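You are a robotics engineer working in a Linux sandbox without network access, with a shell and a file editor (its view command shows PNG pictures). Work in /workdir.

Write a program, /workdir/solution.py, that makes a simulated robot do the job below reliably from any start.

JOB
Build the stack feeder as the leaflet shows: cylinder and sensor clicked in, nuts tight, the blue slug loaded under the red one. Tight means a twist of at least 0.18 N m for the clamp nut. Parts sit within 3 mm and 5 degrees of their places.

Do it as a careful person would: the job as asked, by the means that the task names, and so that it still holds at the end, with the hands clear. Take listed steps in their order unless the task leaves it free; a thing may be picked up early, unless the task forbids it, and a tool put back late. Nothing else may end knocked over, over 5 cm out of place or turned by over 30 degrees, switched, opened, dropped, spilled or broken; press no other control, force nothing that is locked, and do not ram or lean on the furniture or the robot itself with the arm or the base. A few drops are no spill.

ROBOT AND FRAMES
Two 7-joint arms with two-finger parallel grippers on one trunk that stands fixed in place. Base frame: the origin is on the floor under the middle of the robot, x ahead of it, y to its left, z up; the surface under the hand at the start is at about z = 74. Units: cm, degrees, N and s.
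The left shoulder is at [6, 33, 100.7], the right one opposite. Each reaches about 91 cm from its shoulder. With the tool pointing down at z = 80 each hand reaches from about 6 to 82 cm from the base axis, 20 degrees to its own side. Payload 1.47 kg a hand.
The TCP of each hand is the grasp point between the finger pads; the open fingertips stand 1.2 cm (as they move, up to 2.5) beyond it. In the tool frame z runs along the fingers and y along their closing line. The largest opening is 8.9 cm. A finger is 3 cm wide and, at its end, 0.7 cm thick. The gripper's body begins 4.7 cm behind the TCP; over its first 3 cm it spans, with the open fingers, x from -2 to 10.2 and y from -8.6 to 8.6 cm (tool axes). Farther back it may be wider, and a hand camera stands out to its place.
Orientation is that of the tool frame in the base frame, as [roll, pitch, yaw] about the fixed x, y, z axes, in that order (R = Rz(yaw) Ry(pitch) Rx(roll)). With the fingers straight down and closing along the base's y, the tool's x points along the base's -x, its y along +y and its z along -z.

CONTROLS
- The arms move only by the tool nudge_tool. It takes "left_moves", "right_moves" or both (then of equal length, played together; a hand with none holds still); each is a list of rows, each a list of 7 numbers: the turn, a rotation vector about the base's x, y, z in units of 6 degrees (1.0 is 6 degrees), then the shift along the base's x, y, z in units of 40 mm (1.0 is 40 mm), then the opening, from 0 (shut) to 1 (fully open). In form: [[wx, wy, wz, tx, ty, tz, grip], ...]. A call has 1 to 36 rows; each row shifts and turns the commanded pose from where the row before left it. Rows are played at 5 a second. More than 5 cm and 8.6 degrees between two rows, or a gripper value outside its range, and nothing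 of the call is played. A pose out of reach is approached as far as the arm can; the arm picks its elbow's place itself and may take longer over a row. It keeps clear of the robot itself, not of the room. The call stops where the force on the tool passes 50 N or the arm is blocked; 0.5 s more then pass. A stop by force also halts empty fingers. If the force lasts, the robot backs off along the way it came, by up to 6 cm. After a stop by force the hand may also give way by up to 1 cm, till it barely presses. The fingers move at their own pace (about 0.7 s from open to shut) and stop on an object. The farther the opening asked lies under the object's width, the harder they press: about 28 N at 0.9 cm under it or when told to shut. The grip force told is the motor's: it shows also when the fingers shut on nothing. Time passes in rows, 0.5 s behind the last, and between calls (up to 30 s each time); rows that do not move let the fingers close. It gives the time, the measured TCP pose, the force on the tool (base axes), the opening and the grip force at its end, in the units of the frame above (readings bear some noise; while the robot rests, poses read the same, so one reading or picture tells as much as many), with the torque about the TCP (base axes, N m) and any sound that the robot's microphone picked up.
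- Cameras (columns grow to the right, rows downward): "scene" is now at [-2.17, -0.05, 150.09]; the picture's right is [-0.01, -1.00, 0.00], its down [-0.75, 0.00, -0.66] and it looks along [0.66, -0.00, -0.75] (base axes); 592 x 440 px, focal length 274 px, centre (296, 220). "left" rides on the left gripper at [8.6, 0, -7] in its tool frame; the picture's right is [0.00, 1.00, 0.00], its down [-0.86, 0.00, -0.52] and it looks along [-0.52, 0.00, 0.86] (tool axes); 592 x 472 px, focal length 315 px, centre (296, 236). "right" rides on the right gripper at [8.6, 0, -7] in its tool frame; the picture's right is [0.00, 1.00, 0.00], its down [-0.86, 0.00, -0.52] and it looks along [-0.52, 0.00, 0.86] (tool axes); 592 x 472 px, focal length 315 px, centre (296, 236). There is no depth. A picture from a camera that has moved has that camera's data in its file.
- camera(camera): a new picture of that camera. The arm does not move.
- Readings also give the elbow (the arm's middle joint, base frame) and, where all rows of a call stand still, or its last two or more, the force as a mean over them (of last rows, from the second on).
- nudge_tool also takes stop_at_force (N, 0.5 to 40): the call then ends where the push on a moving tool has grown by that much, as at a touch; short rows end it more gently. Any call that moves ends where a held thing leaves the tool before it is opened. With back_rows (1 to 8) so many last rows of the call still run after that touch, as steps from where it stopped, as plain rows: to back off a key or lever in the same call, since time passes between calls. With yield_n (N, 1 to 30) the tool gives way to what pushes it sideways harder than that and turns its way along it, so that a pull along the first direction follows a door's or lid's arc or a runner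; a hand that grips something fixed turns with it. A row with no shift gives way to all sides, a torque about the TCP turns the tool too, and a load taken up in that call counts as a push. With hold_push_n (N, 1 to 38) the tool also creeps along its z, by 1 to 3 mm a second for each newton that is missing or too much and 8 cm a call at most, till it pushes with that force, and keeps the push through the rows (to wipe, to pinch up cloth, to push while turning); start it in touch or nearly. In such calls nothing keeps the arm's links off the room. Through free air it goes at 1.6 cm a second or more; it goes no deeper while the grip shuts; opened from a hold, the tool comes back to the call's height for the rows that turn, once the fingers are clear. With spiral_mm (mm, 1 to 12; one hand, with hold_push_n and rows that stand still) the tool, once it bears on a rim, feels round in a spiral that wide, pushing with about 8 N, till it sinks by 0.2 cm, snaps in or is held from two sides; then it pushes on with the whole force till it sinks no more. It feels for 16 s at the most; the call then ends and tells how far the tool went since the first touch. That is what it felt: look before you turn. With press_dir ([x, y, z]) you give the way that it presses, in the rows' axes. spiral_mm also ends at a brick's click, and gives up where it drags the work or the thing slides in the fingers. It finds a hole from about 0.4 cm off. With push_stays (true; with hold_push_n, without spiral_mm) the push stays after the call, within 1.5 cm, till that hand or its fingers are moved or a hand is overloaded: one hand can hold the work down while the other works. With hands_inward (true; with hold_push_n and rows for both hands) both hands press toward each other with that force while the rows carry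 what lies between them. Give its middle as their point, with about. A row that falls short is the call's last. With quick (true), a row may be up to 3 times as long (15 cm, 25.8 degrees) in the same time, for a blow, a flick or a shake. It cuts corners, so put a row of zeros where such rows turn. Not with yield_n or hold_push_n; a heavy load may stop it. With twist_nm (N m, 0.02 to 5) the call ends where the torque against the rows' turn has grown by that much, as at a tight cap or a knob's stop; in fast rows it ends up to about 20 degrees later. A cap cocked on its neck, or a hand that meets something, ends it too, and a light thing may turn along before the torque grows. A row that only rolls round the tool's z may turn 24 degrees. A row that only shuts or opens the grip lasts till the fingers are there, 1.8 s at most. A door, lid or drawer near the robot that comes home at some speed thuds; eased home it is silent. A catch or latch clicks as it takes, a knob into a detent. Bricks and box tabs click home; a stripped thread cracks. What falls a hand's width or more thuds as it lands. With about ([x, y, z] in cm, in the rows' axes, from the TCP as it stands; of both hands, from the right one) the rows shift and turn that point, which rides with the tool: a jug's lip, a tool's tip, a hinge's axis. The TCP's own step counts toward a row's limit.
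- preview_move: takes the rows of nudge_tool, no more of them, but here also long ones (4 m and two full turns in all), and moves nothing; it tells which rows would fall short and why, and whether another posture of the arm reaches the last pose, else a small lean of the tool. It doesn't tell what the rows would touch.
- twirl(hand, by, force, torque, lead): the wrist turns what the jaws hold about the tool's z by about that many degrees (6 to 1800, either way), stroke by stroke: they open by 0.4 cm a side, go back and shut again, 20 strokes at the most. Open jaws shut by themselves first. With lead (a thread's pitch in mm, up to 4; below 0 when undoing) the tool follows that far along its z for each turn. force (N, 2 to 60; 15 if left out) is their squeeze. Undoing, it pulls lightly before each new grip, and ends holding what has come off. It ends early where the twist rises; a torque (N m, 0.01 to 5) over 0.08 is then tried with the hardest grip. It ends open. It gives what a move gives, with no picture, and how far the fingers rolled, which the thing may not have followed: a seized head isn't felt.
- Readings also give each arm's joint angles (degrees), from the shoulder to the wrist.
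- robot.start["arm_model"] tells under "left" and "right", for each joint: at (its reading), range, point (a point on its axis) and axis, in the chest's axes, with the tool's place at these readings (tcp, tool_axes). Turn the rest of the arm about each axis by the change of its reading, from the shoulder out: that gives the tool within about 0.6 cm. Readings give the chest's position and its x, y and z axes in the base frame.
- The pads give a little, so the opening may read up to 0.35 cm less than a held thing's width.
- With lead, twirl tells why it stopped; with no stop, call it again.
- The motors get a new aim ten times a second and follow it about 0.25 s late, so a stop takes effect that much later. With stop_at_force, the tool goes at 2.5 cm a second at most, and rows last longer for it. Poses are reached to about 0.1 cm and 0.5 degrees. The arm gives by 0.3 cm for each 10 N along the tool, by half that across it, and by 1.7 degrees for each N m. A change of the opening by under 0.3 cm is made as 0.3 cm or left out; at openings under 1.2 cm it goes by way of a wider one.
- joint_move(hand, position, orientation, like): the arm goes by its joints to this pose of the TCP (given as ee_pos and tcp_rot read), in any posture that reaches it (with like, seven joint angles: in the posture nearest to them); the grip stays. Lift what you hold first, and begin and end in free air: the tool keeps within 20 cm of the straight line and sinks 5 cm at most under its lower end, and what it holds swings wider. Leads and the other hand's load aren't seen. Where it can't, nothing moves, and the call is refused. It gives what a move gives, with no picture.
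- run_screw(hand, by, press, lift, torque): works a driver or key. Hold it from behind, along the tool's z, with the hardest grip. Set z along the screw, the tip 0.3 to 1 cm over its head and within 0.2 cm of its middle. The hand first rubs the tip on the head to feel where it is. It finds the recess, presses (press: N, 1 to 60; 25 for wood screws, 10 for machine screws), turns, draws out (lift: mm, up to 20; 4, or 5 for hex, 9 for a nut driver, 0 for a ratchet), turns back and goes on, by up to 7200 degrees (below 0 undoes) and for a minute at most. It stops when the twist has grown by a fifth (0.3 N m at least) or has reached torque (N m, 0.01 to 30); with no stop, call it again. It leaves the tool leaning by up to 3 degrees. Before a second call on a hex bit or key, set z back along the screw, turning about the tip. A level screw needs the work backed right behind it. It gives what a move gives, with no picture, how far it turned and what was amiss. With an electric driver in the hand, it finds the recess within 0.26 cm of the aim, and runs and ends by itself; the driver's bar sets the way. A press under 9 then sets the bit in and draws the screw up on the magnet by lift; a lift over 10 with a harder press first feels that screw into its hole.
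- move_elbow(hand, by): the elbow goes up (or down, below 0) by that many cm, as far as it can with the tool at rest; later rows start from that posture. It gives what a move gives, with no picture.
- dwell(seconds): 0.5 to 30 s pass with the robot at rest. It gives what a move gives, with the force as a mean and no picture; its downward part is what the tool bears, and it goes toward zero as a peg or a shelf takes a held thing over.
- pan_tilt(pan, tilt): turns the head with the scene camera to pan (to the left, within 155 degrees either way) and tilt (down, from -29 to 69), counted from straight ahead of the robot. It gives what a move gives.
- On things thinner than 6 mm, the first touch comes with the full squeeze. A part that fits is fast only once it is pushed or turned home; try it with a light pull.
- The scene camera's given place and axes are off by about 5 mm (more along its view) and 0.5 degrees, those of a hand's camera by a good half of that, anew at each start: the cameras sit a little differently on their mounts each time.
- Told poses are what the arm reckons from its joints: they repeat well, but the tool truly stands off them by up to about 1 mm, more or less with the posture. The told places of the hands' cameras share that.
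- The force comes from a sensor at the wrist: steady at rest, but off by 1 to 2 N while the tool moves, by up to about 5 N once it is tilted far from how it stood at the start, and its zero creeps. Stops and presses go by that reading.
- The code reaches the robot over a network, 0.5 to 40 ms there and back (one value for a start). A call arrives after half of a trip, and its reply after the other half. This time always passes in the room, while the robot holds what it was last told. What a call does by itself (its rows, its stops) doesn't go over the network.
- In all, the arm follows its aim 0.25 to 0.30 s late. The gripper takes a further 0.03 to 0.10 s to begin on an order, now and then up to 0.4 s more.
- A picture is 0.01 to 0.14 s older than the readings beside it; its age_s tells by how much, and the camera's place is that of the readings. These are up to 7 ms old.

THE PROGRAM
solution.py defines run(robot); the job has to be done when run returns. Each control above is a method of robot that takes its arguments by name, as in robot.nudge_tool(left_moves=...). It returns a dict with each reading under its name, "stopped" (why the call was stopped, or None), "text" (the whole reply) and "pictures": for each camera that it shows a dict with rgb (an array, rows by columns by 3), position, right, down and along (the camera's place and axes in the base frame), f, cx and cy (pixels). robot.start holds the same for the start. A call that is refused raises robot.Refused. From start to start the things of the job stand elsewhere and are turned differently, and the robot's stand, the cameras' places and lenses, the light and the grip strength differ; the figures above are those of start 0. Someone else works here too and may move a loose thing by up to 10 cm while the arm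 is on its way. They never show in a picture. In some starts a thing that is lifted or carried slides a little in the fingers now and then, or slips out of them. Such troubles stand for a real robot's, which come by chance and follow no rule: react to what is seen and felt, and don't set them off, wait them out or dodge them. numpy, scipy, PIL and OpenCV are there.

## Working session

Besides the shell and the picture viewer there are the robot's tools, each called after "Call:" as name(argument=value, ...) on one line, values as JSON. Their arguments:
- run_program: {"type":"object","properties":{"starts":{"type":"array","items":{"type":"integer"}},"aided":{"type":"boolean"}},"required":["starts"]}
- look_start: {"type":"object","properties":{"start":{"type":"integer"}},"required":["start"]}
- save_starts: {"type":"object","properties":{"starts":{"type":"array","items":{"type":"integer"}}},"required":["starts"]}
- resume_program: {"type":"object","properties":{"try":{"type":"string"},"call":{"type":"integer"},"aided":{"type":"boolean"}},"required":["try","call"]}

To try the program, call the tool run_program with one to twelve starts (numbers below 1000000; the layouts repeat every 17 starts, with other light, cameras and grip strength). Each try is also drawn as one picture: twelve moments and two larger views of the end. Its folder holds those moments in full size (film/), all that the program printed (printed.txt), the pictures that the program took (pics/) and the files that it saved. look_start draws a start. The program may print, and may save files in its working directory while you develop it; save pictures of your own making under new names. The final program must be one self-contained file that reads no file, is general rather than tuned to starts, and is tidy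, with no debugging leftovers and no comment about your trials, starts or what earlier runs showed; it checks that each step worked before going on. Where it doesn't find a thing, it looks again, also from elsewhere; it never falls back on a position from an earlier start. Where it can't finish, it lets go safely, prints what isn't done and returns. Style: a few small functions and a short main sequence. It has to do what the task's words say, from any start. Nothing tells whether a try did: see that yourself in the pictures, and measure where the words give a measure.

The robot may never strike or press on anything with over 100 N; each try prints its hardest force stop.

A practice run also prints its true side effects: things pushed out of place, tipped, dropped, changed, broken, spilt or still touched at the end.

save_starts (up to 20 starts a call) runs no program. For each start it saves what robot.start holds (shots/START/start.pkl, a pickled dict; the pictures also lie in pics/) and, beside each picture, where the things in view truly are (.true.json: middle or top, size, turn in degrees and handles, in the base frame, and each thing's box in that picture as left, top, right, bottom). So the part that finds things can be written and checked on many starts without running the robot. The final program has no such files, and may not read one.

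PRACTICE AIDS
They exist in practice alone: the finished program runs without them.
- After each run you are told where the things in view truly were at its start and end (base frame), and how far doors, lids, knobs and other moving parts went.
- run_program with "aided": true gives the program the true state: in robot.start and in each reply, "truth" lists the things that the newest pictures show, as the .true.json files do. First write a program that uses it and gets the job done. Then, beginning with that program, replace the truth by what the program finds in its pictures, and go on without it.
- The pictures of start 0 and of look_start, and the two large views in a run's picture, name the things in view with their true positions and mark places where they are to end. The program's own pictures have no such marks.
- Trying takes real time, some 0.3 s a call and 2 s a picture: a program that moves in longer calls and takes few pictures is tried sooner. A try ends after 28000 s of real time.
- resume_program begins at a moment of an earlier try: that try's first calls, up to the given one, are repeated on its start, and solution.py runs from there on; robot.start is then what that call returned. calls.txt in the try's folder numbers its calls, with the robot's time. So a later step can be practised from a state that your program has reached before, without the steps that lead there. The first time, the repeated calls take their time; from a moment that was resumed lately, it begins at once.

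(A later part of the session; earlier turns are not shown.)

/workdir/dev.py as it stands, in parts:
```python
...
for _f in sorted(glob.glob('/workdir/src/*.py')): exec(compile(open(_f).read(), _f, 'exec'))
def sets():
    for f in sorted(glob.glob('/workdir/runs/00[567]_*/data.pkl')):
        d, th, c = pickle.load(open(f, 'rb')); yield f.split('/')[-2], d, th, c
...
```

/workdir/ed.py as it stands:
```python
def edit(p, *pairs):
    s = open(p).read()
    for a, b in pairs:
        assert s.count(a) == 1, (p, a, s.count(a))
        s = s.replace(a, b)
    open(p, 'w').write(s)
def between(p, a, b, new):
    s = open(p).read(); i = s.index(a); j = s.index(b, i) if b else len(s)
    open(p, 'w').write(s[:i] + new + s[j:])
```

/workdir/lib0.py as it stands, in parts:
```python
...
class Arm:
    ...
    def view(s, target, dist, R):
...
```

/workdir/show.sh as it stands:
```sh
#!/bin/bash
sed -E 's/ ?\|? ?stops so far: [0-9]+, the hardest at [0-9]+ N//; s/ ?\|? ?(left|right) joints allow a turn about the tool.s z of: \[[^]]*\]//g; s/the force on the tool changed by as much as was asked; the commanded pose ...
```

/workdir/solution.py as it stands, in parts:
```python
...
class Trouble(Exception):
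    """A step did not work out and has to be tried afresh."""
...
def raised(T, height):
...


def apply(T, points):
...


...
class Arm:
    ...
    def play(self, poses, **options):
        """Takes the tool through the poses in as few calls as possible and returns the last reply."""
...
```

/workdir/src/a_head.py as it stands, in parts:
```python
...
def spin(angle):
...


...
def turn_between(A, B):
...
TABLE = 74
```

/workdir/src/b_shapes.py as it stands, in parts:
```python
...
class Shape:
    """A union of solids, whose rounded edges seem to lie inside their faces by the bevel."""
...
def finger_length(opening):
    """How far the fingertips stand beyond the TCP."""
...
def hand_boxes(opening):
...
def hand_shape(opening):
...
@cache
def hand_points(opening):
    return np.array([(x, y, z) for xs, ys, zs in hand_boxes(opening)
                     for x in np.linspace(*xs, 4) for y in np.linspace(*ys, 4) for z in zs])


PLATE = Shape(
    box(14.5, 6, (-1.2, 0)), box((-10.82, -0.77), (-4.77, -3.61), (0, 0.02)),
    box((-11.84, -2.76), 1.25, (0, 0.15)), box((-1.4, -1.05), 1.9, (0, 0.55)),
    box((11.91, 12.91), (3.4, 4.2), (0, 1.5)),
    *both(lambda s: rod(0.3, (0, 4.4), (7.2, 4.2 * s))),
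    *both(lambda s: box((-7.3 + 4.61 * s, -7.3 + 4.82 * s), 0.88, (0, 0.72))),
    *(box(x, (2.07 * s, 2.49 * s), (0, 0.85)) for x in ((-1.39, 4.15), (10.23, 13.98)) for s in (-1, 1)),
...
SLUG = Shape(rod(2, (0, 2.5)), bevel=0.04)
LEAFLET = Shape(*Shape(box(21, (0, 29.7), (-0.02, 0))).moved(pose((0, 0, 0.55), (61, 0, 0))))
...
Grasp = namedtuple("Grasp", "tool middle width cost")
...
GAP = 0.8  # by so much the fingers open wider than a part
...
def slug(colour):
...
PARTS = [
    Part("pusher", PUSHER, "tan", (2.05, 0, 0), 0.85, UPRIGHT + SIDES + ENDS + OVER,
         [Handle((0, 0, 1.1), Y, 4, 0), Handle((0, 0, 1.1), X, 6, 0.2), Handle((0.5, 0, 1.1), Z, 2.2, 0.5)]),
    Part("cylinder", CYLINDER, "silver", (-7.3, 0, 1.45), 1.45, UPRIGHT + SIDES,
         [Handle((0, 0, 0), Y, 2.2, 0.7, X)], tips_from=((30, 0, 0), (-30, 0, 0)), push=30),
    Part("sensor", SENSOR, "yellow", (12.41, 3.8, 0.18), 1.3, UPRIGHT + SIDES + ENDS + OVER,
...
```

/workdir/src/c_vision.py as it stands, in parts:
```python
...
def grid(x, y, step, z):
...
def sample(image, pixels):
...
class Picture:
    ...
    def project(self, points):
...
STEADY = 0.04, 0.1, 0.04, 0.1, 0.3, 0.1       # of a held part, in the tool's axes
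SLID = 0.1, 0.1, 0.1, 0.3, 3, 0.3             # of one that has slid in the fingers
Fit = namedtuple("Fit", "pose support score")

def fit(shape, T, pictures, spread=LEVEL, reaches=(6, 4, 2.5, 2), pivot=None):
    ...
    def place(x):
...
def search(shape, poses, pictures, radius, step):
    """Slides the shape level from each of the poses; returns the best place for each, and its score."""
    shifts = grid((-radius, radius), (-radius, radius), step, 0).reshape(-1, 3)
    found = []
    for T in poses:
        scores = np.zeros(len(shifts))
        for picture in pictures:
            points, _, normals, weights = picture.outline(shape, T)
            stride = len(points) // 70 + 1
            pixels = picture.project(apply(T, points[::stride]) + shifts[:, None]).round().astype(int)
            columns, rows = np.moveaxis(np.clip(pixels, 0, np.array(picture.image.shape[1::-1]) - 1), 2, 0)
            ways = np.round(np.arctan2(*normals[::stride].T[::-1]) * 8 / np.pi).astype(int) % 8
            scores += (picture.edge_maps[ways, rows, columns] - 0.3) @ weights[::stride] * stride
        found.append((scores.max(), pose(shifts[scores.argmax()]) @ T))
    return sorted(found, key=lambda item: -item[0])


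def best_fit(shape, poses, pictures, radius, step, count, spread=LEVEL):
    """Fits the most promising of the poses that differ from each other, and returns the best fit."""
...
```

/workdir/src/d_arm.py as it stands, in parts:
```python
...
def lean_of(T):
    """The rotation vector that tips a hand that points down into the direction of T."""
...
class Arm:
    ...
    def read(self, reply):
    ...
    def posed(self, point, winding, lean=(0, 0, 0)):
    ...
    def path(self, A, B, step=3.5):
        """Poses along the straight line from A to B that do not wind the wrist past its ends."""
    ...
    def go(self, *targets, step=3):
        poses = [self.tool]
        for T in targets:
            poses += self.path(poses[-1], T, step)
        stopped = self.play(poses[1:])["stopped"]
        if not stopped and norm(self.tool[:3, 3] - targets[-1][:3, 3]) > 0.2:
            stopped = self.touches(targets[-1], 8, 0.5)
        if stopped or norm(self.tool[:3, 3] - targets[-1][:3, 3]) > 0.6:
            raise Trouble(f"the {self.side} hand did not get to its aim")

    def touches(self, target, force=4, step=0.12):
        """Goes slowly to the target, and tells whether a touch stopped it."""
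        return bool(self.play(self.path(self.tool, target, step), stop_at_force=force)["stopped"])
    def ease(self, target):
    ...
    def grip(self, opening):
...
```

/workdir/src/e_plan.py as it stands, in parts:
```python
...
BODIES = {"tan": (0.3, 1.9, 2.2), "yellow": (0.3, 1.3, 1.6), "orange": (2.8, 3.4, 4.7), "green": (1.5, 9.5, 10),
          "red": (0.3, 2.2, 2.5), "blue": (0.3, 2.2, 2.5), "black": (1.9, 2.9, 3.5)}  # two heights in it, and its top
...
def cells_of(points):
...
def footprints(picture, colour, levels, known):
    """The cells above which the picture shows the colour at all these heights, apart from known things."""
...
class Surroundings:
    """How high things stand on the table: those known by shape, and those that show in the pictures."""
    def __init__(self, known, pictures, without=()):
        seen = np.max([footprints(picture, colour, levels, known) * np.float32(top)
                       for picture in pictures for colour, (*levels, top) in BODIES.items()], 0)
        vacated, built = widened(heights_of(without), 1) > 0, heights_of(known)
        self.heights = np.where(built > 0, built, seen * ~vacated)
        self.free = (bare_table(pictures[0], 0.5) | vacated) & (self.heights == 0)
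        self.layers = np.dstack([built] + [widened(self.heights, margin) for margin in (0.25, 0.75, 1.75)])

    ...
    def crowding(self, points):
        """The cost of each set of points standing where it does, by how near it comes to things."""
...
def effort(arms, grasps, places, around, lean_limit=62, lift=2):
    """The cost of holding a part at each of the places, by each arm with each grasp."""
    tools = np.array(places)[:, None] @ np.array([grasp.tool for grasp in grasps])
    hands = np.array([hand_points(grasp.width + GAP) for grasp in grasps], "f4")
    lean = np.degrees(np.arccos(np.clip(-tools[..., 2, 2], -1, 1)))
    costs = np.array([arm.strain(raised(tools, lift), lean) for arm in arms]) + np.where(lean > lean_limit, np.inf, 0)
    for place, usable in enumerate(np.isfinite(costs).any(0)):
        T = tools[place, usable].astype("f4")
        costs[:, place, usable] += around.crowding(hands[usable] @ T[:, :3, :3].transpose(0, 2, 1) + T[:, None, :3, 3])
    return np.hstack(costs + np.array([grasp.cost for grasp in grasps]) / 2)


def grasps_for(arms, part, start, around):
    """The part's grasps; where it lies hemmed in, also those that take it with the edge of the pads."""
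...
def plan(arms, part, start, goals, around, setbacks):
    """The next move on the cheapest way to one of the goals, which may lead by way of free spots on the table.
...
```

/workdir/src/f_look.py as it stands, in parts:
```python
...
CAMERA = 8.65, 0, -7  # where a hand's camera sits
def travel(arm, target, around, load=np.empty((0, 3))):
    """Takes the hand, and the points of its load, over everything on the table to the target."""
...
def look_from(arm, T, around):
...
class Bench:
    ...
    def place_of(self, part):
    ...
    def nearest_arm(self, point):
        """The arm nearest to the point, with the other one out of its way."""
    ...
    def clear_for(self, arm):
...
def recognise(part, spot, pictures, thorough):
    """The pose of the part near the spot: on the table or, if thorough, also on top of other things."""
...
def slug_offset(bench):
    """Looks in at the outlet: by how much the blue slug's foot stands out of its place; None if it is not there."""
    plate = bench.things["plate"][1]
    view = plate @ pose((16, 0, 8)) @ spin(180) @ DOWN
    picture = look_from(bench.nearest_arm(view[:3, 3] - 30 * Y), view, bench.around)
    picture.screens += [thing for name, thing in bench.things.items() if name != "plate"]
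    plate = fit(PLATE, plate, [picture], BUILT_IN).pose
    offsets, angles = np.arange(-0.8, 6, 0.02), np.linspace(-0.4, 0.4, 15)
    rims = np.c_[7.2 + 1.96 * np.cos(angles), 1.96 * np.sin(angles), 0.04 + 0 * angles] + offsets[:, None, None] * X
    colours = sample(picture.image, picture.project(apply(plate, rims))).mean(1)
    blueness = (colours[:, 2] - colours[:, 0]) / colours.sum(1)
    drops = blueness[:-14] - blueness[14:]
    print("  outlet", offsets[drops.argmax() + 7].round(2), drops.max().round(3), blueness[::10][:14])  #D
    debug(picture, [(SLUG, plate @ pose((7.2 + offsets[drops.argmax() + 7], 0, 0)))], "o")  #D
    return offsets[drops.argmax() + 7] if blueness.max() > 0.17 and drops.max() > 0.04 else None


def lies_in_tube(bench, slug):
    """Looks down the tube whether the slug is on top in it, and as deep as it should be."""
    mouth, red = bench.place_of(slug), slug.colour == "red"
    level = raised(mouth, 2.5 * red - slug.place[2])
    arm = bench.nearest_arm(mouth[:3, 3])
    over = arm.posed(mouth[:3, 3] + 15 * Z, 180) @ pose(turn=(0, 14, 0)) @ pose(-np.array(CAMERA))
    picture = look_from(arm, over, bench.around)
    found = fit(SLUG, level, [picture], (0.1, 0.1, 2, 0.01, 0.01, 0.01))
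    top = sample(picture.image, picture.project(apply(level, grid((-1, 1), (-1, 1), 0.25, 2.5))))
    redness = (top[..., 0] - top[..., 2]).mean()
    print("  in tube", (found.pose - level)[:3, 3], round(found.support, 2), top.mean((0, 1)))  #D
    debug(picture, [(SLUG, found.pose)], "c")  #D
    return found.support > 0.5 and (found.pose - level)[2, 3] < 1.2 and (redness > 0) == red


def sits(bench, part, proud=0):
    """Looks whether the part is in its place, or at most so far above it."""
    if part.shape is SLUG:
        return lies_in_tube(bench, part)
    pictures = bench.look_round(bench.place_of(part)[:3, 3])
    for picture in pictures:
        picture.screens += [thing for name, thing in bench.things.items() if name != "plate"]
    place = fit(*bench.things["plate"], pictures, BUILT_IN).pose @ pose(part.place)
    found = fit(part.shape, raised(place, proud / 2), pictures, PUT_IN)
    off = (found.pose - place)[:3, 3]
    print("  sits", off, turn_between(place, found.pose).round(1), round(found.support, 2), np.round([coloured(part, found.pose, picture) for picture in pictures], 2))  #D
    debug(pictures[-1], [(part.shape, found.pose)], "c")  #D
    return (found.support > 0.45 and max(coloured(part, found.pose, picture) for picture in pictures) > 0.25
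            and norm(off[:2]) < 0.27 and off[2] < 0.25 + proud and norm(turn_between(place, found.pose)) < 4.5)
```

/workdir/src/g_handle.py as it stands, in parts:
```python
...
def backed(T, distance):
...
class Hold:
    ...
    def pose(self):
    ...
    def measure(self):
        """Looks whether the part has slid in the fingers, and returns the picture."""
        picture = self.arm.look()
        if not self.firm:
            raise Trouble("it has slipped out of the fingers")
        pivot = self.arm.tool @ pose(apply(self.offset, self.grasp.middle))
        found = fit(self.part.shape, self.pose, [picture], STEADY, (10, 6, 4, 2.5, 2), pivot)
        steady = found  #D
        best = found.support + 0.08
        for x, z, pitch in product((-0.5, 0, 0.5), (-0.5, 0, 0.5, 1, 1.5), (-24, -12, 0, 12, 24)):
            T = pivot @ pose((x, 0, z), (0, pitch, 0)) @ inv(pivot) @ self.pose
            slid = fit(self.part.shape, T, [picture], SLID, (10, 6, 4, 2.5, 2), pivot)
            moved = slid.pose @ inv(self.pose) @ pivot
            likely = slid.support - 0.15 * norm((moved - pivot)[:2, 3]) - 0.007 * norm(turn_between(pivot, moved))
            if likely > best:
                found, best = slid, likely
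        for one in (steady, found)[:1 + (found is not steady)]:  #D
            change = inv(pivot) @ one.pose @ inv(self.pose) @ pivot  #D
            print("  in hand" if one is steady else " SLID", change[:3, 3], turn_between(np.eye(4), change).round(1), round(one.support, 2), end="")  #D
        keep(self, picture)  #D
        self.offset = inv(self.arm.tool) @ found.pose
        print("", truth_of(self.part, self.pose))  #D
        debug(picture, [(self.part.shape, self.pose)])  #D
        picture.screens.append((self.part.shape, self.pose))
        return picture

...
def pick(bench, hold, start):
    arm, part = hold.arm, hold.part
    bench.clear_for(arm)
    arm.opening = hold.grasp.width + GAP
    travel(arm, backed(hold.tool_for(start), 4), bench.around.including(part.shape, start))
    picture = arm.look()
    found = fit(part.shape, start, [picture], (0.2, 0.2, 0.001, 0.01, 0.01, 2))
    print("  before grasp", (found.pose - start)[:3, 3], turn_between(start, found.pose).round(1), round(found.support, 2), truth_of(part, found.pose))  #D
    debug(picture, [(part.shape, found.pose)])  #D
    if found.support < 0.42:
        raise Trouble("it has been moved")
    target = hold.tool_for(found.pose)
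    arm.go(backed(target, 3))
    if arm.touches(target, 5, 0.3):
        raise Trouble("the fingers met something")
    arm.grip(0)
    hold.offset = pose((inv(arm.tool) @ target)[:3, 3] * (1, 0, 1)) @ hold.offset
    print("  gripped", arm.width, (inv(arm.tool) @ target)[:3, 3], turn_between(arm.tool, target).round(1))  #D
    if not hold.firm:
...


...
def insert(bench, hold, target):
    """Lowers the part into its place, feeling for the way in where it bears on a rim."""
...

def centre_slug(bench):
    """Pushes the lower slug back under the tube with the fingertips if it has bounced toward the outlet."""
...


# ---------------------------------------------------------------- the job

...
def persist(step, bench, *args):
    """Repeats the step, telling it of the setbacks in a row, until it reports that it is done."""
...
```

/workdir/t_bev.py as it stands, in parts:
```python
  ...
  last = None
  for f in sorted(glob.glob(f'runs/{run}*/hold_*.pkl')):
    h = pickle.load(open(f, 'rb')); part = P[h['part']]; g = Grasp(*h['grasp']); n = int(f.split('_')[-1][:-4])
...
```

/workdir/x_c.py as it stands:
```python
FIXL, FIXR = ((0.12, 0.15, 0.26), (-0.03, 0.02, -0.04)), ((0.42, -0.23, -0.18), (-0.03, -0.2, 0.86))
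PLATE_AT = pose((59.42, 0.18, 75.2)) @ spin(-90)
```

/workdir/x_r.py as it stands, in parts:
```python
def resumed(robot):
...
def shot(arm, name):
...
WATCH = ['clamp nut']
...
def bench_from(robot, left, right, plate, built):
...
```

```bash
cd /workdir && ./show.sh 020_start54 260 | awk '/===== bridge/{exit} {print}' | grep -v '^  in hand\|^  base\|TOUCH$' | head -75
```

```text
calibrated left [-0.13  0.04  0.05] [0.02 0.09 0.3 ] [64.53 -4.92 75.2 ] 0.86
calibrated right [ 0.19 -0.19 -0.82] [-0.   -0.16  0.27] [64.49 -4.89 75.2 ] 0.87
===== pusher [32]
recognised pusher [66.09 21.46 74.  ] [65.67 21.26 74.  ] [-0.  0. 85.] 0.82 [0.9  0.98]
plan pusher left True 4 pick lean [-0.  0.  0.] 276.0 place lean [-0. -0. -0.] 124.0 [64.5 -7.  75.2] [ -0.  -0. -90.]
  before grasp [ 0.01 -0.02  0.  ] [ 0.  -0.   0.2] 0.86 truth [-0.08  0.15 -0.  ] tilt 0/0
  gripped 4.0 [-0.02  0.   -0.09] [-0.2  0.1 -0.2]
    [50 t=92.9 nudge_tool ] | stopped in row 4 (left hand): the held thing left the tool
TROUBLE the left hand did not get to its aim [52]
recognised pusher [65.58 18.03 77.91] [65.72 20.51 74.  ] [-0.  0. 79.] 0.81 [0.83 0.96]
plan pusher left True 4 pick lean [-0.  0.  0.] 270.0 place lean [-0. -0. -0.] 124.0 [64.5 -7.  75.2] [ -0.  -0. -90.]
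  before grasp [-0.06  0.   -0.  ] [ 0.  -0.  -0.1] 0.04 truth [ 2.64  7.59 -0.  ] tilt 0/0
TROUBLE it has been moved [67]
recognised pusher [65.58 18.03 77.91] [67.57 20.86 77.  ] [127.  -2. 127.] 0.2 [0. 0.]
recognised pusher [65.58 18.03 77.91] [70.67 11.78 76.  ] [-60.  82. -82.] 0.37 [0. 0.]
recognised pusher [65.58 18.03 77.91] [69.43 18.42 81.91] [-119.   -8. -118.] 0.4 [0.06 0.  ]
recognised pusher [68.75 28.16 74.  ] [68.33 28.03 74.  ] [-0.  0. 78.] 0.85 [0.98 0.84]
plan pusher left True 4 pick lean [-0.  0.  0.] 263.0 place lean [-0. -0. -0.] 124.0 [64.5 -7.  75.2] [ -0.  -0. -90.]
  before grasp [-0.01 -0.01  0.  ] [-0.   0.   0.2] 0.85 truth [-0.02  0.08 -0.  ] tilt 0/0
  gripped 4.0 [ 0.04  0.05 -0.05] [-0.1 -0.1  0.1]
  lowered [-0.01  0.03  0.08]
  sits [0.03 0.04 0.06] [ 0.1 -0.5  0.1] 0.81 [0.97 0.99]
===== cylinder [112]
recognised cylinder [51.32 21.47 74.  ] [52.51 22.12 75.3 ] [   2. -126. -126.] 0.72 [0.97 0.7 ]
plan cylinder left False 2.2 pick lean [-22.  -1.  -0.] 194.0 place lean [ 19. -32.   0.] 127.0 [66.  26.1 75.8] [ 18.  31. 117.]
  before grasp [-0.05  0.09 -0.  ] [-0.  -0.   0.3] 0.69 truth [-0.04 -0.03  0.  ] tilt 90/90
  gripped 2.16 [ 0.   -0.07  0.07] [-0.3  0.1 -0.1]
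    [129 t=281.7 nudge_tool ] | stopped in row 3 (left hand): the held thing left the tool
TROUBLE the left hand did not get to its aim [131]
recognised cylinder [52.44 22.14 77.36] [52.53 21.79 75.3 ] [   0. -127. -127.] 0.72 [0.92 0.69]
plan cylinder left False 2.2 pick lean [-22.  -0.  -0.] 193.0 place lean [ 19. -32.   0.] 127.0 [66.  26.1 75.8] [ 18.  31. 117.]
  before grasp [-0.02  0.08 -0.  ] [-0.  -0.   0.3] 0.71 truth [-0.11  0.07  0.  ] tilt 90/90
  gripped 2.21 [-0.01  0.05 -0.09] [ 0.4 -0.1 -0.2]
  set down [ 0.05  0.03 -0.02]
recognised cylinder [66.1  26.14 75.76] [65.75 25.85 75.3 ] [ -0.   0. 119.] 0.69 [0.9  0.75]
plan cylinder left True 2.2 pick lean [-0. -0. -0.] 126.0 place lean [-0. -0. -0.] 297.0 [64.5  2.4 76.6] [ -0.  -0. -90.]
  before grasp [-0.    0.07 -0.  ] [-0.  -0.   0.3] 0.67 truth [-0.05 -0.01  0.03] tilt 0/0
  gripped 2.21 [-0.05  0.1   0.03] [-0.  -0.1  0.1]
  lowered [ 0.14 -0.03  0.94]
    [184 t=391.3 nudge_tool {'hold_push_n': 30, 'spiral_mm': 2}] | the left tool went since the first touch: [-0.14, 0.06, -0.62] | stopped in row 8 (left hand): it sank and bears again, or is held from two sides
  pressed [0.08 0.01 0.05]
  sits [ 0.04 -0.03  0.12] [-0.1 -0.6 -0. ] 0.78 [0.77 0.8 ]
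===== sensor [193]
recognised sensor [53.82  2.29 74.  ] [54.66  4.25 74.84] [90. -9. -9.] 0.77 [1. 1.]
plan sensor left False 2 pick lean [29. -6.  0.] 113.0 place lean [-52.  30.   0.] 99.0 [48.8 -4.7 74. ] [  0.   0. -30.]
  before grasp [ 0.05 -0.18 -0.  ] [ 0.  -0.  -0.8] 0.9 truth [-0.1   0.27 -0.02] tilt 90/90
  gripped 1.99 [ 0.02  0.03 -0.05] [-0.1  0.1 -0.1]
  set down [-0.01 -0.08  0.11]
recognised sensor [48.75 -4.81 74.15] [48.58 -4.98 74.04] [ -0.   0. -30.] 0.78 [0.77 0.28]
plan sensor right False 1.6 pick lean [30. 52.  0.] 61.0 place lean [52. 30.  0.] 101.0 [46.3  4.3 74. ] [  0.   0. -60.]
  before grasp [0.02 0.04 0.  ] [-0. -0. -0.] 0.8 truth [ 0.01  0.05 -0.02] tilt 0/0
TROUBLE the fingers met something [240]
recognised sensor [48.75 -4.81 74.15] [48.6  -4.99 74.04] [  0.   0. -30.] 0.79 [0.78 0.27]
plan sensor right False 1.6 pick lean [30. 52.  0.] 61.0 place lean [52. 30.  0.] 101.0 [46.3  4.3 74. ] [  0.   0. -60.]
  before grasp [-0.01  0.03  0.  ] [-0.  -0.   0.5] 0.69 truth [ 0.02  0.07 -0.02] tilt 0/0
TROUBLE the fingers met something [259]
recognised sensor [48.75 -4.81 74.15] [48.6  -5.   74.04] [  0.   0. -30.] 0.78 [0.77 0.28]
plan sensor right True 2 pick lean [0. 0. 0.] 153.0 place lean [-0. -0. -0.] 194.0 [ 68.3 -17.3  75.4] [ -0.  -0. -90.]
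  before grasp [0.   0.01 0.  ] [ 0.  -0.  -0.2] 0.9 truth [ 0.01  0.1  -0.02] tilt 0/0
  gripped 1.99 [ 0.1  -0.06 -0.06] [-0.1 -0.   0.2]
  lowered [ 0.05 -0.    0.17]
    [287 t=606.2 nudge_tool {'hold_push_n': 25, 'spiral_mm': 2}] | the right tool went since the first touch: [-0.07, -0.02, -0.12] | heard: snap | stopped in row 8 (right hand): it sank and bears again, or is held from two sides
  pressed [ 0.07 -0.04  0.02]
  sits [ 0.01 -0.01  0.05] [-0.5 -0.3  1.3] 0.74 [0.74 0.62]
```

```bash
cd /workdir && grep -E '^    \[(23[4-9]|24[0-1]|25[6-9]) ' runs/020_start54/printed.txt | sed -E 's/(left|right) joints allow[^|]*//' | cut -c1-260; ls runs/020_start54/dbg_2[2-5]*; python - <<'EOF'
import cv2, numpy as np, glob
fs = sorted(glob.glob('/workdir/runs/020_start54/dbg_2[2-5]*.jpg'))
ims = [cv2.resize(cv2.imread(f), None, fx=.5, fy=.5, interpolation=cv2.INTER_AREA) for f in fs[:3]]
cv2.imwrite('/workdir/v/a.png', np.hstack(ims))
EOF
```

```text
    [234 t=497.0 nudge_tool {'stop_at_force': 8}] 
    [237 t=498.9 nudge_tool ] 
    [238 t=500.1 nudge_tool {'stop_at_force': 5}] | stopped in row 3 (right hand): the force on the tool changed by as much as was asked; the commanded pose now lies on the row's line, as far along as the tool got
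    [239 t=500.9 nudge_tool ] 
    [240 t=502.5 nudge_tool ] 
    [241 t=506.7 nudge_tool ] 
    [256 t=541.9 nudge_tool ] 
    [257 t=543.1 nudge_tool {'stop_at_force': 5}] | stopped in row 3 (right hand): the force on the tool changed by as much as was asked; the commanded pose now lies on the row's line, as far along as the tool got
    [258 t=543.9 nudge_tool ] 
    [259 t=545.6 nudge_tool ] 
runs/020_start54/dbg_231r.jpg
runs/020_start54/dbg_236.jpg
runs/020_start54/dbg_250r.jpg
runs/020_start54/dbg_255.jpg
```

View /workdir/v/a.png

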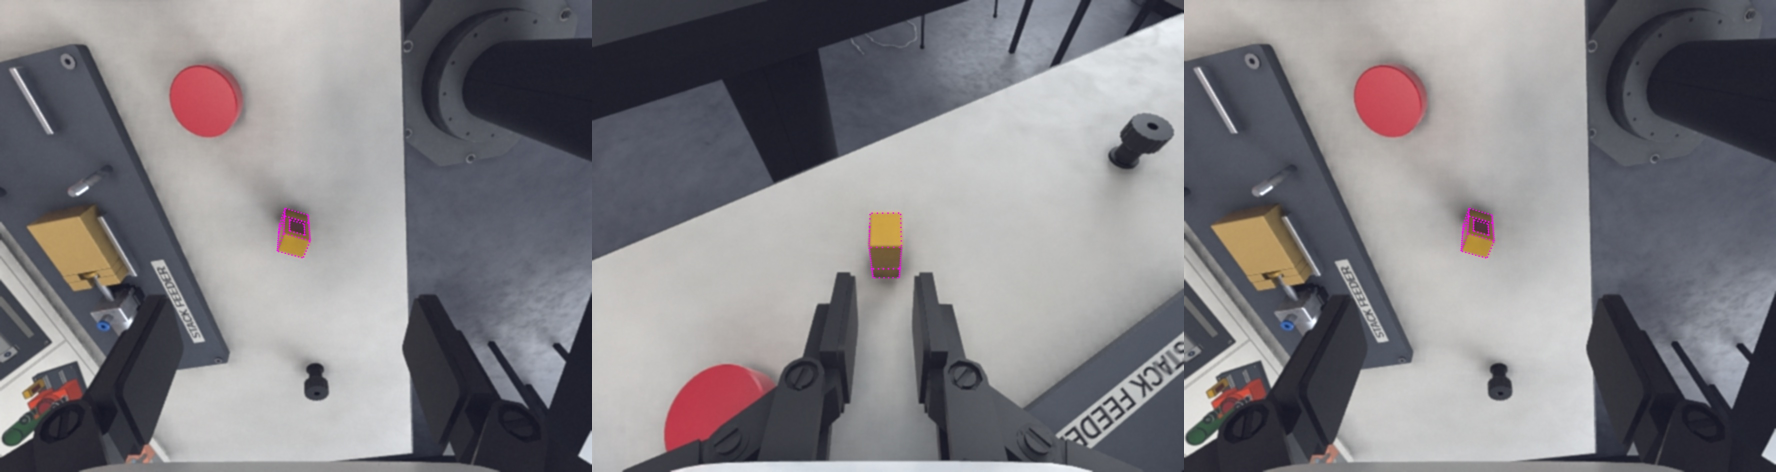

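```bash
cd /workdir && grep -n camera runs/020_start54/calls.txt | awk -F: '{n++; if ($1>215 && $1<240) print n, $0}'; ls runs/020_start54/pics | grep png | awk -F_ '$1>240 && $1<290' | tr '\n' ' '; cat t_plan.py | head -20
```

```text
50 217:217 453.8 s camera
51 224:224 467.2 s camera
52 227:227 473.1 s camera
53 231:231 482.9 s camera
54 236:236 498.1 s camera
245_left.png 253_left.png 261_scene.png 264_right.png 268_right.png 274_right.png 281_scene.png 284_right.png 288_right.png from dev import *
cal = pickle.load(open('cal.pkl', 'rb'))
class R: start = pickle.load(open('shots/0/start.pkl', 'rb'))
arms = [Arm(R, 'left'), Arm(R, 'right')]
TN = {'pusher': 'feed pusher', 'cylinder': 'feed cylinder', 'sensor': 'light sensor', 'bridge': 'tube bridge', 'near nut': 'clamp nut', 'far nut': 'clamp nut', 'tube': 'stack tube', 'blue slug': 'test slug', 'red slug': 'test slug'}
print([(p.name, len(p.grasps)) for p in PARTS])
for name, d, th, c in list(sets())[:int(sys.argv[1])]:
    t = [t for t in th if t['name'] == 'leaflet'][0]
    leaflet = pose((*t['centre'][:2], TABLE)) @ spin(t['yaw']) @ pose((0, -9.65, 0))
    plate = cal[name, 'left'][1]; sc = Picture(d['scene'])
    sc.pose = pose(plate[:3, 3] - best_fit(PLATE, [plate], [sc], 4, .3, 1).pose[:3, 3]) @ sc.pose
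    known = [(PLATE, plate), (LEAFLET, leaflet)]
    print(name, plate[:2, 3])
    for part in PARTS:
        t = [t for t in th if t['name'] == TN[part.name]][-1 if part.name in ('far nut', 'red slug') else 0]
        T = pose((*t['centre'][:2], TABLE)) @ spin(t['yaw']) @ part.resting((90, 0, 0) if t['tilt'] > 45 else (0, 0, 0))
        for k in range(4):
            t0 = time.time()
            around = Surroundings(known, [sc], [(part.shape, T)])
            try: m = plan(arms, part, T, [plate @ pose(part.place)], around, 0)
```

```bash
cd /workdir && cat > t_cost.py <<'EOF'
from dev import *
import re
run, call, name = sys.argv[1], int(sys.argv[2]), sys.argv[3]
d = glob.glob(f'runs/{run}*')[0]
log = open(d + '/printed.txt').read()
num = lambda s: np.array(s.split(), float)
fixes = {m[0]: pose(num(m[1]), num(m[2])) for m in re.findall(r'calibrated (\w+) \[(.*?)\] \[(.*?)\]', log)}
plate = pose(num(re.findall(r'calibrated \w+ \[.*?\] \[.*?\] \[(.*?)\]', log)[-1])) @ spin(-90)
calls = [int(l.split()[0]) for l in open(d + '/calls.txt') if l.split()[-1] == 'camera']
files = [f for f in sorted(glob.glob(d + '/pics/*.png'), key=lambda f: int(f.split('/')[-1].split('_')[0])) if '/000_' not in f]
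assert len(calls) == len(files), (len(calls), len(files))
k = calls.index(call)
def load(f):
    side = f.split('_')[-1][:-4]
    p = Picture(dict(json.load(open(f[:-3] + 'json')), rgb=cv2.imread(f)[..., ::-1]), fixes.get(side, np.eye(4)))
    if side != 'scene':
        cam = np.eye(4); cam[:3, :3] = np.c_[(0, 1, 0), (-0.857, 0, -0.515), (-0.515, 0, 0.857)]; cam[:3, 3] = CAMERA
        p.screens = [(hand_shape(8.9), p.told @ inv(cam))]
    return p
scene = load([f for f in files[:k] if 'scene' in f][-1]); pictures = [load(f) for f in files[k - 1:k + 1]]
scene.pose = pose(plate[:3, 3] - best_fit(PLATE, [plate], [scene], 4, 0.3, 1).pose[:3, 3]) @ scene.pose
part = next(p for p in PARTS if p.name == name)
facing = [spin(angle) for angle in range(-124, -55, 2)]
leaflet = best_fit(LEAFLET, [pose((80, 0, TABLE)) @ T for T in facing], [scene], 25, 0.6, 1).pose
known = [(PLATE, plate), (LEAFLET, leaflet)] + [(p.shape, plate @ pose(p.place)) for p in PARTS[:PARTS.index(part)] if p.shape is not SLUG]
debug = lambda *a: None
T = recognise(part, np.array([float(v) for v in sys.argv[4:6]] + [74]), pictures, len(sys.argv) > 6)
around = Surroundings(known, [scene, *pictures], [(part.shape, T)])
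class R: start = pickle.load(open('shots/0/start.pkl', 'rb'))
arms = [Arm(R, 'left'), Arm(R, 'right')]
grasps = grasps_for(arms, part, T, around)
a = effort(arms, grasps, [T], around)[0]
targets = [plate @ pose(part.place) @ spin(360 * k / part.symmetry) for k in range(part.symmetry)]
b = effort(arms, grasps, targets, around, 20, part.entry + 1).min(0)
print('best pick', np.sort(a)[:5], 'best place', np.sort(b)[:5])
for i in np.argsort(a + b)[:6]:
    g = grasps[i % len(grasps)]; print(arms[i // len(grasps)].side, g.width, round(g.cost, 2), lean_of(T @ g.tool).round(), a[i].round(2), b[i].round(2))
for s in (0, 2, 3):
    try:
        m = plan(arms, part, T, [plate @ pose(part.place)], around, s); print(m.arm.side, m.final, m.grasp.width, lean_of(T @ m.grasp.tool).round(), m.target[:3, 3], turn_between(np.eye(4), m.target).round())
    except Trouble as t: print(t)
im = cv2.applyColorMap(np.clip(np.sqrt(around.heights) * 70, 0, 255).astype('u1'), cv2.COLORMAP_TURBO)
cv2.circle(im, tuple(int(v) for v in cells_of(T[:3, 3])[::-1]), 2, (255, 255, 255))
cv2.imwrite('v/a.png', cv2.resize(im[::-1, ::-1], None, fx=2, fy=2, interpolation=cv2.INTER_NEAREST))
EOF
python t_cost.py 020_start54 231 sensor 48.7 -4.8
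```

```text
recognised sensor [48.7 -4.8 74. ] [48.59 -4.98 74.04] [ -0.   0. -30.] 0.78 [0.77 0.28]Traceback (most recent call last):
  File "/workdir/t_cost.py", line 27, in <module>
    T = recognise(part, np.array([float(v) for v in sys.argv[4:6]] + [74]), pictures, len(sys.argv) > 6)
  File "/workdir/src/f_look.py", line 133, in recognise
    debug(pictures[-1], [(part.shape, found.pose)], "r")  #D
    ^^^^^
NameError: name 'debug' is not defined
```

```bash
cd /workdir && sed -i 's/^def sets():/debug = lambda *a: None\ndef sets():/' dev.py && python t_cost.py 020_start54 231 sensor 48.7 -4.8
```

```text
recognised sensor [48.7 -4.8 74. ] [48.59 -4.98 74.04] [ -0.   0. -30.] 0.78 [0.77 0.28]
best pick [4.22 4.26 4.28 4.51 4.57] best place [23.88 24.09 24.26 24.37 24.38]
right 1.6 1.0 [-0.  0.  0.] 4.22 24.41
right 1.6 1.0 [-0.  0.  0.] 4.28 24.38
right 1.6 1.0 [3. 6. 0.] 4.51 24.67
right 1.6 1.0 [3. 6. 0.] 4.57 24.64
right 1.6 1.0 [ 7. 13.  0.] 4.84 24.97
right 1.6 1.0 [ 7. 13.  0.] 4.91 24.95
right True 1.6 [-0.  0.  0.] [ 68.29 -17.3   75.38] [  0.   0. -90.]
right True 1.6 [-0.  0.  0.] [ 68.29 -17.3   75.38] [  0.   0. -90.]
right True 1.6 [-0.  0.  0.] [ 68.29 -17.3   75.38] [  0.   0. -90.]
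```

View /workdir/v/a.png

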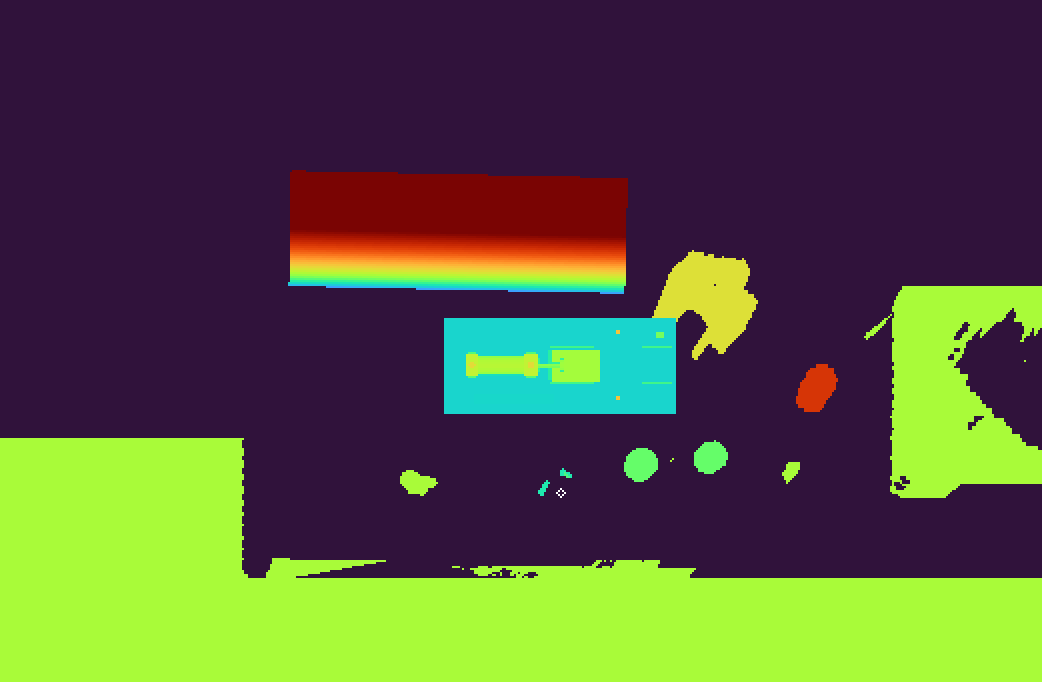

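```bash
cd /workdir && python - <<'EOF'
from ed import *
between('x_r.py', "def run(robot):", None, '''def run(robot):
    robot = resumed(robot)
    arm = Arm(robot, 'right'); arm.opening = 2.4
    state = lambda name, r: print(name, arm.tool[:3, 3], r['right_wrist_force'], r['right_moment'], r['right_joint angles'], r['right_elbow'])
    state('start', robot.start)
    state('rest', arm.read(robot.dwell(seconds=1)))
    for k in range(5):
        state('step', arm.play([arm.tool @ pose((0, 0, 0.3))]))
    cv2.imwrite('scene.png', robot.camera(camera='scene')['pictures']['scene']['rgb'][..., ::-1])
''')
EOF
cat src/*.py x_dev.py x_c.py x_r.py > solution.py
```

```text
(no output)
```

Call:
resume_program(try="020_start54", call=237)

```text
start 54: the program ran to its end; ended at 504 s after 7 calls; force stops 0; side effects: none; picture: runs/027_start54/film.png
truly, at the start (base frame, cm): feed pusher middle [65.6, 21.4, 75.1], turned 85.0 degrees; tube bridge middle [73.4, -23.7, 76.3], turned 139.0 degrees; stack tube middle [61.8, -36.9, 79.0], turned -42.0 degrees; test slug middle [52.9, -23.5, 75.2], turned 108.0 degrees; test slug middle [52.0, -14.8, 75.2], turned -24.0 degrees; feed cylinder middle [50.8, 22.6, 75.3], turned -178.0 degrees; light sensor middle [54.2, 2.4, 74.8], turned -11.0 degrees; clamp nut middle [50.0, 14.0, 75.5], turned -101.0 degrees; clamp nut middle [51.7, -33.8, 75.5], turned 68.0 degrees
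truly, at the end (base frame, cm): feed pusher middle [64.5, -6.8, 76.3], turned -90.0 degrees; tube bridge middle [73.4, -23.7, 76.3], turned 139.0 degrees; stack tube middle [61.8, -36.9, 79.0], turned -42.0 degrees; test slug middle [52.9, -23.5, 75.2], turned 108.0 degrees; test slug middle [52.0, -14.8, 75.2], turned -24.0 degrees; feed cylinder middle [64.5, 0.9, 77.3], turned -90.0 degrees; light sensor middle [48.6, -4.9, 76.0], turned -30.0 degrees; clamp nut middle [50.0, 14.0, 75.5], turned -101.0 degrees; clamp nut middle [51.7, -33.8, 75.5], turned 68.0 degrees; leaflet middle [82.4, 7.9, 87.3], turned -92.0 degrees
start [52.71 -7.33 78.99] [2.2, -2.0, 3.7] [-0.13, -0.32, -0.09] [-9.7, 71.4, 41.9, 60.8, 4.6, 97.9, -128.1] [35.21, -34.39, 106.31]
rest [52.71 -7.33 78.98] [2.9, -2.8, 4.1] [-0.15, -0.34, -0.11] [-9.7, 71.4, 41.9, 60.8, 4.6, 97.9, -128.1] [35.21, -34.39, 106.39]
    [2 t=501.2 nudge_tool ] right joints allow a turn about the tool's z of: [320.0, -70.0]
step [52.73 -7.31 78.92] [5.2, -4.3, 5.8] [-0.22, -0.46, -0.12] [-9.9, 71.0, 41.9, 61.6, 4.6, 97.1, -128.1] [35.11, -34.5, 106.61]
    [3 t=502.0 nudge_tool ] right joints allow a turn about the tool's z of: [320.0, -70.0]
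step [52.72 -7.33 78.9 ] [6.8, -6.6, 7.2] [-0.24, -0.58, -0.21] [-9.9, 70.9, 41.9, 61.7, 4.4, 97.0, -128.2] [35.11, -34.5, 106.61]
    [4 t=502.8 nudge_tool ] right joints allow a turn about the tool's z of: [320.0, -70.0]
step [52.72 -7.29 78.81] [13.7, -6.3, 7.8] [-0.34, -0.52, 0.11] [-10.1, 70.4, 41.9, 62.5, 4.4, 96.3, -128.3] [35.11, -34.6, 106.8]
    [5 t=503.6 nudge_tool ] right joints allow a turn about the tool's z of: [320.0, -70.0]
step [52.72 -7.3  78.76] [17.0, -6.6, 8.3] [-0.34, -0.55, 0.24] [-10.1, 70.2, 41.8, 62.9, 4.2, 96.0, -128.3] [35.1, -34.61, 106.92]
    [6 t=504.4 nudge_tool ] right joints allow a turn about the tool's z of: [330.0, -70.0]
step [52.77 -7.27 78.71] [17.4, -9.7, 11.0] [-0.38, -0.77, 0.07] [-10.4, 69.8, 41.8, 63.8, 4.2, 95.0, -128.4] [35.0, -34.81, 107.21]
```

```bash
cd /workdir && cat > /tmp/e.py <<'EOF'
import sys; sys.path.insert(0, '/workdir')
from ed import *
between('src/b_shapes.py', 'def hand_points(opening):', 'PLATE = Shape(', '''def hand_points(opening):
    """Points on the hand's surface, so close together near the fingers that no stud fits between them."""
    points = []
    for extents in hand_boxes(opening):
        step = 1.1 if max(extents[2]) > -10 else 3
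        cloud = np.array(list(product(*(np.linspace(a, b, int(abs(b - a) / step) + 2) for a, b in extents))))
        points.append(cloud[((cloud == cloud[0]) | (cloud == cloud[-1])).any(1)])
    return np.vstack(points)


''')
edit('src/e_plan.py',
 ("""        seen = np.max([footprints(picture, colour, levels, known) * np.float32(top)
                       for picture in pictures for colour, (*levels, top) in BODIES.items()], 0)
""", """        seen = np.max([footprints(picture, colour, levels, [*known, *without]) * np.float32(top)
                       for picture in pictures for colour, (*levels, top) in BODIES.items()], 0)
        seen = cv2.morphologyEx(seen, cv2.MORPH_OPEN, np.ones((3, 3)))
"""),
 ("""    hands = np.array([hand_points(grasp.width + GAP) for grasp in grasps], "f4")
""", """    widths = np.array([grasp.width for grasp in grasps])
"""),
 ("""    for place, usable in enumerate(np.isfinite(costs).any(0)):
        T = tools[place, usable].astype("f4")
        costs[:, place, usable] += around.crowding(hands[usable] @ T[:, :3, :3].transpose(0, 2, 1) + T[:, None, :3, 3])
""", """    for place, width in product(range(len(places)), set(widths)):
        usable = np.isfinite(costs[:, place]).any(0) & (widths == width)
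        T, hand = tools[place, usable].astype("f4"), hand_points(width + GAP).astype("f4")
        costs[:, place, usable] += around.crowding(hand @ T[:, :3, :3].transpose(0, 2, 1) + T[:, None, :3, 3])
"""))
edit('src/c_vision.py',
 ("""SLID = 0.1, 0.1, 0.1, 0.3, 3, 0.3             # of one that has slid in the fingers
""", """SLID = 0.1, 0.1, 0.1, 0.1, 0.3, 0.1           # of one that has slid in the fingers
SWUNG = 0.1, 0.1, 0.1, 0.3, 3, 0.3            # of one that has turned in them
"""))
edit('src/g_handle.py',
 ("""            slid = fit(self.part.shape, T, [picture], SLID, (10, 6, 4, 2.5, 2), pivot)
            moved = slid.pose @ inv(self.pose) @ pivot
            likely = slid.support - 0.15 * norm((moved - pivot)[:2, 3]) - 0.007 * norm(turn_between(pivot, moved))
""", """            slid = fit(self.part.shape, T, [picture], SWUNG if pitch else SLID, (10, 6, 4, 2.5, 2), pivot)
            sideways = norm((slid.pose @ inv(self.pose) @ pivot - pivot)[:2, 3])
            likely = slid.support - 0.15 * sideways - 0.12 * bool(pitch)
"""),
 ("    arm.go(backed(target, 3))\n", "    arm.ease(backed(target, 3))\n"))
between('src/g_handle.py', 'def centre_slug(bench):', '# ---------------------------------------------------------------- the job', '''def push_slug(bench, offset):
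    """Reaches in at the outlet with shut fingers and pushes the lower slug back by the offset."""
    plate = bench.things["plate"][1]
    tips = [pose((reach, 0, 0.8), (0, 180 + lean, 0)) for lean, reach in ((56, 9.35), (46, 9.5))]
    ways = [Grasp(backed(tip @ spin(side), finger_length(0)), None, 0, 10 * rank)
            for rank, tip in enumerate(tips) for side in (90, -90)]
    clear = plate @ pose((offset + 1.5, 0, 0))
    costs = effort(bench.arms, ways, [clear], bench.around)[0]
    print("  pushing", offset, costs)  #D
    if costs.min() > 1e3:
        raise Trouble("no hand can get at the lower slug")
    arm, tool = bench.arms[costs.argmin() // len(ways)], ways[costs.argmin() % len(ways)].tool
    bench.clear_for(arm)
    arm.grip(0)
    travel(arm, clear @ tool, bench.around)
    for _ in range(3):
        if arm.touches(plate @ tool) or norm((plate @ tool - arm.tool)[:3, 3]) < 0.08:
            break
        print("  pushed", (inv(plate) @ arm.tool - tool)[:3, 3])  #D
    print("  pushed", (inv(plate) @ arm.tool - tool)[:3, 3])  #D
    arm.go(raised(clear @ tool, 0.5), step=0.7)


def centre_slug(bench):
    """The lower slug may bounce toward the outlet when a slug lands; puts it back under the tube."""
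    for allowed in (0.2, 0.23, 0.26, 0.3):
        offset = slug_offset(bench)
        if offset is None:
            break
        if offset < allowed:
            return
        push_slug(bench, offset)
    raise Trouble("the lower slug does not stay under the tube")


''')
between('src/f_look.py', 'def lies_in_tube(bench, slug):', 'def sits(', '''def red_on_top(bench, slug):
    """Looks down the tube whether the red slug is on top in it, and no higher than on one other."""
    mouth = bench.place_of(slug)
    level = raised(mouth, 2.5 - slug.place[2])
    arm = bench.nearest_arm(mouth[:3, 3])
    over = arm.posed(mouth[:3, 3] + 15 * Z, 180) @ pose(turn=(0, 14, 0)) @ pose(-np.array(CAMERA))
    picture = look_from(arm, over, bench.around)
    found = fit(SLUG, level, [picture], (0.1, 0.1, 2, 0.01, 0.01, 0.01))
    top = sample(picture.image, picture.project(apply(level, grid((-1, 1), (-1, 1), 0.25, 2.5)))).mean((0, 1))
    print("  in tube", (found.pose - level)[:3, 3], round(found.support, 2), top)  #D
    debug(picture, [(SLUG, found.pose)], "c")  #D
    return found.support > 0.5 and (found.pose - level)[2, 3] < 1.2 and top[0] > 1.2 * top[2]


''')
edit('src/f_look.py',
 ("        return lies_in_tube(bench, part)\n", """        return red_on_top(bench, part) if part.colour == "red" else slug_offset(bench) is not None\n"""),
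 ("""    picture = look_from(bench.nearest_arm(view[:3, 3] - 30 * Y), view, bench.around)
""", """    picture = look_from(bench.nearest_arm(apply(plate, 45 * X)), view, bench.around)
"""))
edit('src/d_arm.py',
 ("""        stopped = self.play(poses[1:])["stopped"]
        if not stopped and norm(self.tool[:3, 3] - targets[-1][:3, 3]) > 0.2:
            stopped = self.touches(targets[-1], 8, 0.5)
        if stopped or norm(self.tool[:3, 3] - targets[-1][:3, 3]) > 0.6:
            raise Trouble(f"the {self.side} hand did not get to its aim")
""", """        stopped = self.play(poses[1:])["stopped"]
        if stopped:
            raise Trouble(stopped)
        if norm(self.tool[:3, 3] - targets[-1][:3, 3]) > 0.2:
            self.ease(targets[-1])
        if norm(self.tool[:3, 3] - targets[-1][:3, 3]) > 0.6:
            raise Trouble(f"the {self.side} hand did not get to its aim")
"""))
between('x_r.py', "def run(robot):", None, '''def run(robot):
    robot = resumed(robot)
    bench = bench_from(robot, FIXL, FIXR, PLATE_AT, 7)
    WATCH[:] = ['test slug']
    centre_slug(bench)
    shot(bench.arms[1], 's0')
    print(red_on_top(bench, PARTS[-1]))
    persist(build_in, bench, PARTS[-1])
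    shot(bench.arms[1], 's1')
''')
EOF
python /tmp/e.py; python t_cost.py 020_start54 231 sensor 48.7 -4.8; python -c "
from dev import *
print(len(hand_points(3.4)))"; time python t_plan.py 17 > plan2.txt; grep -c . plan.txt plan2.txt; grep -v final plan2.txt | grep -v '^0' | awk '{print $1}' | sort | uniq -c; grep -v final plan.txt | grep -v '^0' | awk '{print $1}' | sort | uniq -c; grep -E '[2-9]\.[0-9]s$' plan2.txt | wc -l;  cat src/*.py x_dev.py x_c.py x_r.py > solution.py
```

```text
recognised sensor [48.7 -4.8 74. ] [48.59 -4.98 74.04] [ -0.   0. -30.] 0.78 [0.77 0.28]
best pick [0.02 0.06 0.08 0.29 0.32] best place [23.88 24.09 24.26 24.37 24.38]
right 2 0.0 [-0.  0.  0.] 0.02 23.88
right 2 0.0 [ 6. -3.  0.] 0.29 24.09
right 2 0.0 [-6.  3.  0.] 0.32 24.26
right 1.6 1.0 [-0.  0.  0.] 0.52 24.41
right 1.6 1.0 [-0.  0.  0.] 0.58 24.38
right 2 0.0 [13. -7.  0.] 0.61 24.37
right True 2 [-0.  0.  0.] [ 68.29 -17.3   75.38] [  0.   0. -90.]
right True 2 [ 6. -3.  0.] [ 68.29 -17.3   75.38] [  0.   0. -90.]
right True 2 [-0.  0.  0.] [ 68.29 -17.3   75.38] [  0.   0. -90.]
1240
plan.txt:189
plan2.txt:188
      1 [('pusher',
     17 cylinder
     20 sensor
      1 [('pusher',
     17 cylinder
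      1 far
     20 sensor
0
real	1m7.494s
user	1m36.151s
sys	0m2.357s
```

Call:
resume_program(try="020_start53", call=438, aided=true)

```text
start 53: the program crashed; ended at 1102 s after 5 calls; force stops 0; side effects: none; picture: runs/028_start53/film.png
truly, at the start (base frame, cm): feed pusher middle [50.8, 35.0, 75.1], turned -2.0 degrees; tube bridge middle [69.1, -34.2, 76.3], turned -89.0 degrees; stack tube middle [49.7, -22.4, 79.0], turned -177.0 degrees; test slug middle [47.1, 0.9, 75.2], turned -62.0 degrees; test slug middle [41.5, -23.3, 75.2], turned 24.0 degrees; feed cylinder middle [45.9, 14.3, 75.3], turned 44.0 degrees; light sensor middle [37.5, 24.0, 74.8], turned -176.0 degrees; clamp nut middle [39.6, -6.5, 75.5], turned 35.0 degrees; clamp nut middle [73.1, -16.8, 75.5], turned 35.0 degrees
truly, at the end (base frame, cm): feed pusher middle [59.6, -1.8, 76.3], turned -90.0 degrees; tube bridge middle [59.5, -7.0, 77.5], turned -90.0 degrees; stack tube middle [59.5, -6.9, 83.7], turned -171.0 degrees; test slug middle [59.5, -7.3, 76.4], turned -80.0 degrees; test slug middle [41.5, -23.3, 75.2], turned 24.0 degrees; feed cylinder middle [59.5, 5.9, 77.2], turned -90.0 degrees; light sensor middle [63.3, -12.2, 77.4], turned -90.0 degrees; clamp nut middle [63.7, -7.0, 80.2], turned 4.0 degrees; clamp nut middle [55.3, -7.0, 80.2], turned 53.0 degrees; leaflet middle [91.3, -0.9, 87.3], turned -87.0 degrees; camera tray middle [56.5, -54.5, 75.7], turned -90.0 degrees
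    [2 t=1097.4 nudge_tool ] right joints allow a turn about the tool's z of: [60.0, -320.0]
    [3 t=1101.1 nudge_tool {'stop_at_force': 8}] right joints allow a turn about the tool's z of: [70.0, -320.0]
  outlet 0.3 0.084 [0.3  0.29 0.29 0.27 0.25 0.22 0.16 0.13 0.11 0.1  0.09 0.08 0.08 0.07]
  pushing 0.30000000000000093 [     inf      inf      inf      inf 10025.97      inf 10030.57      inf]
Traceback (most recent call last):
  File "solution.py", line 1322, in run
    centre_slug(bench)
    ~~~~~~~~~~~^^^^^^^
  File "solution.py", line 1165, in centre_slug
    push_slug(bench, offset)
    ~~~~~~~~~^^^^^^^^^^^^^^^
  File "solution.py", line 1144, in push_slug
    raise Trouble("no hand can get at the lower slug")
<run_path>.Trouble: no hand can get at the lower slug
```

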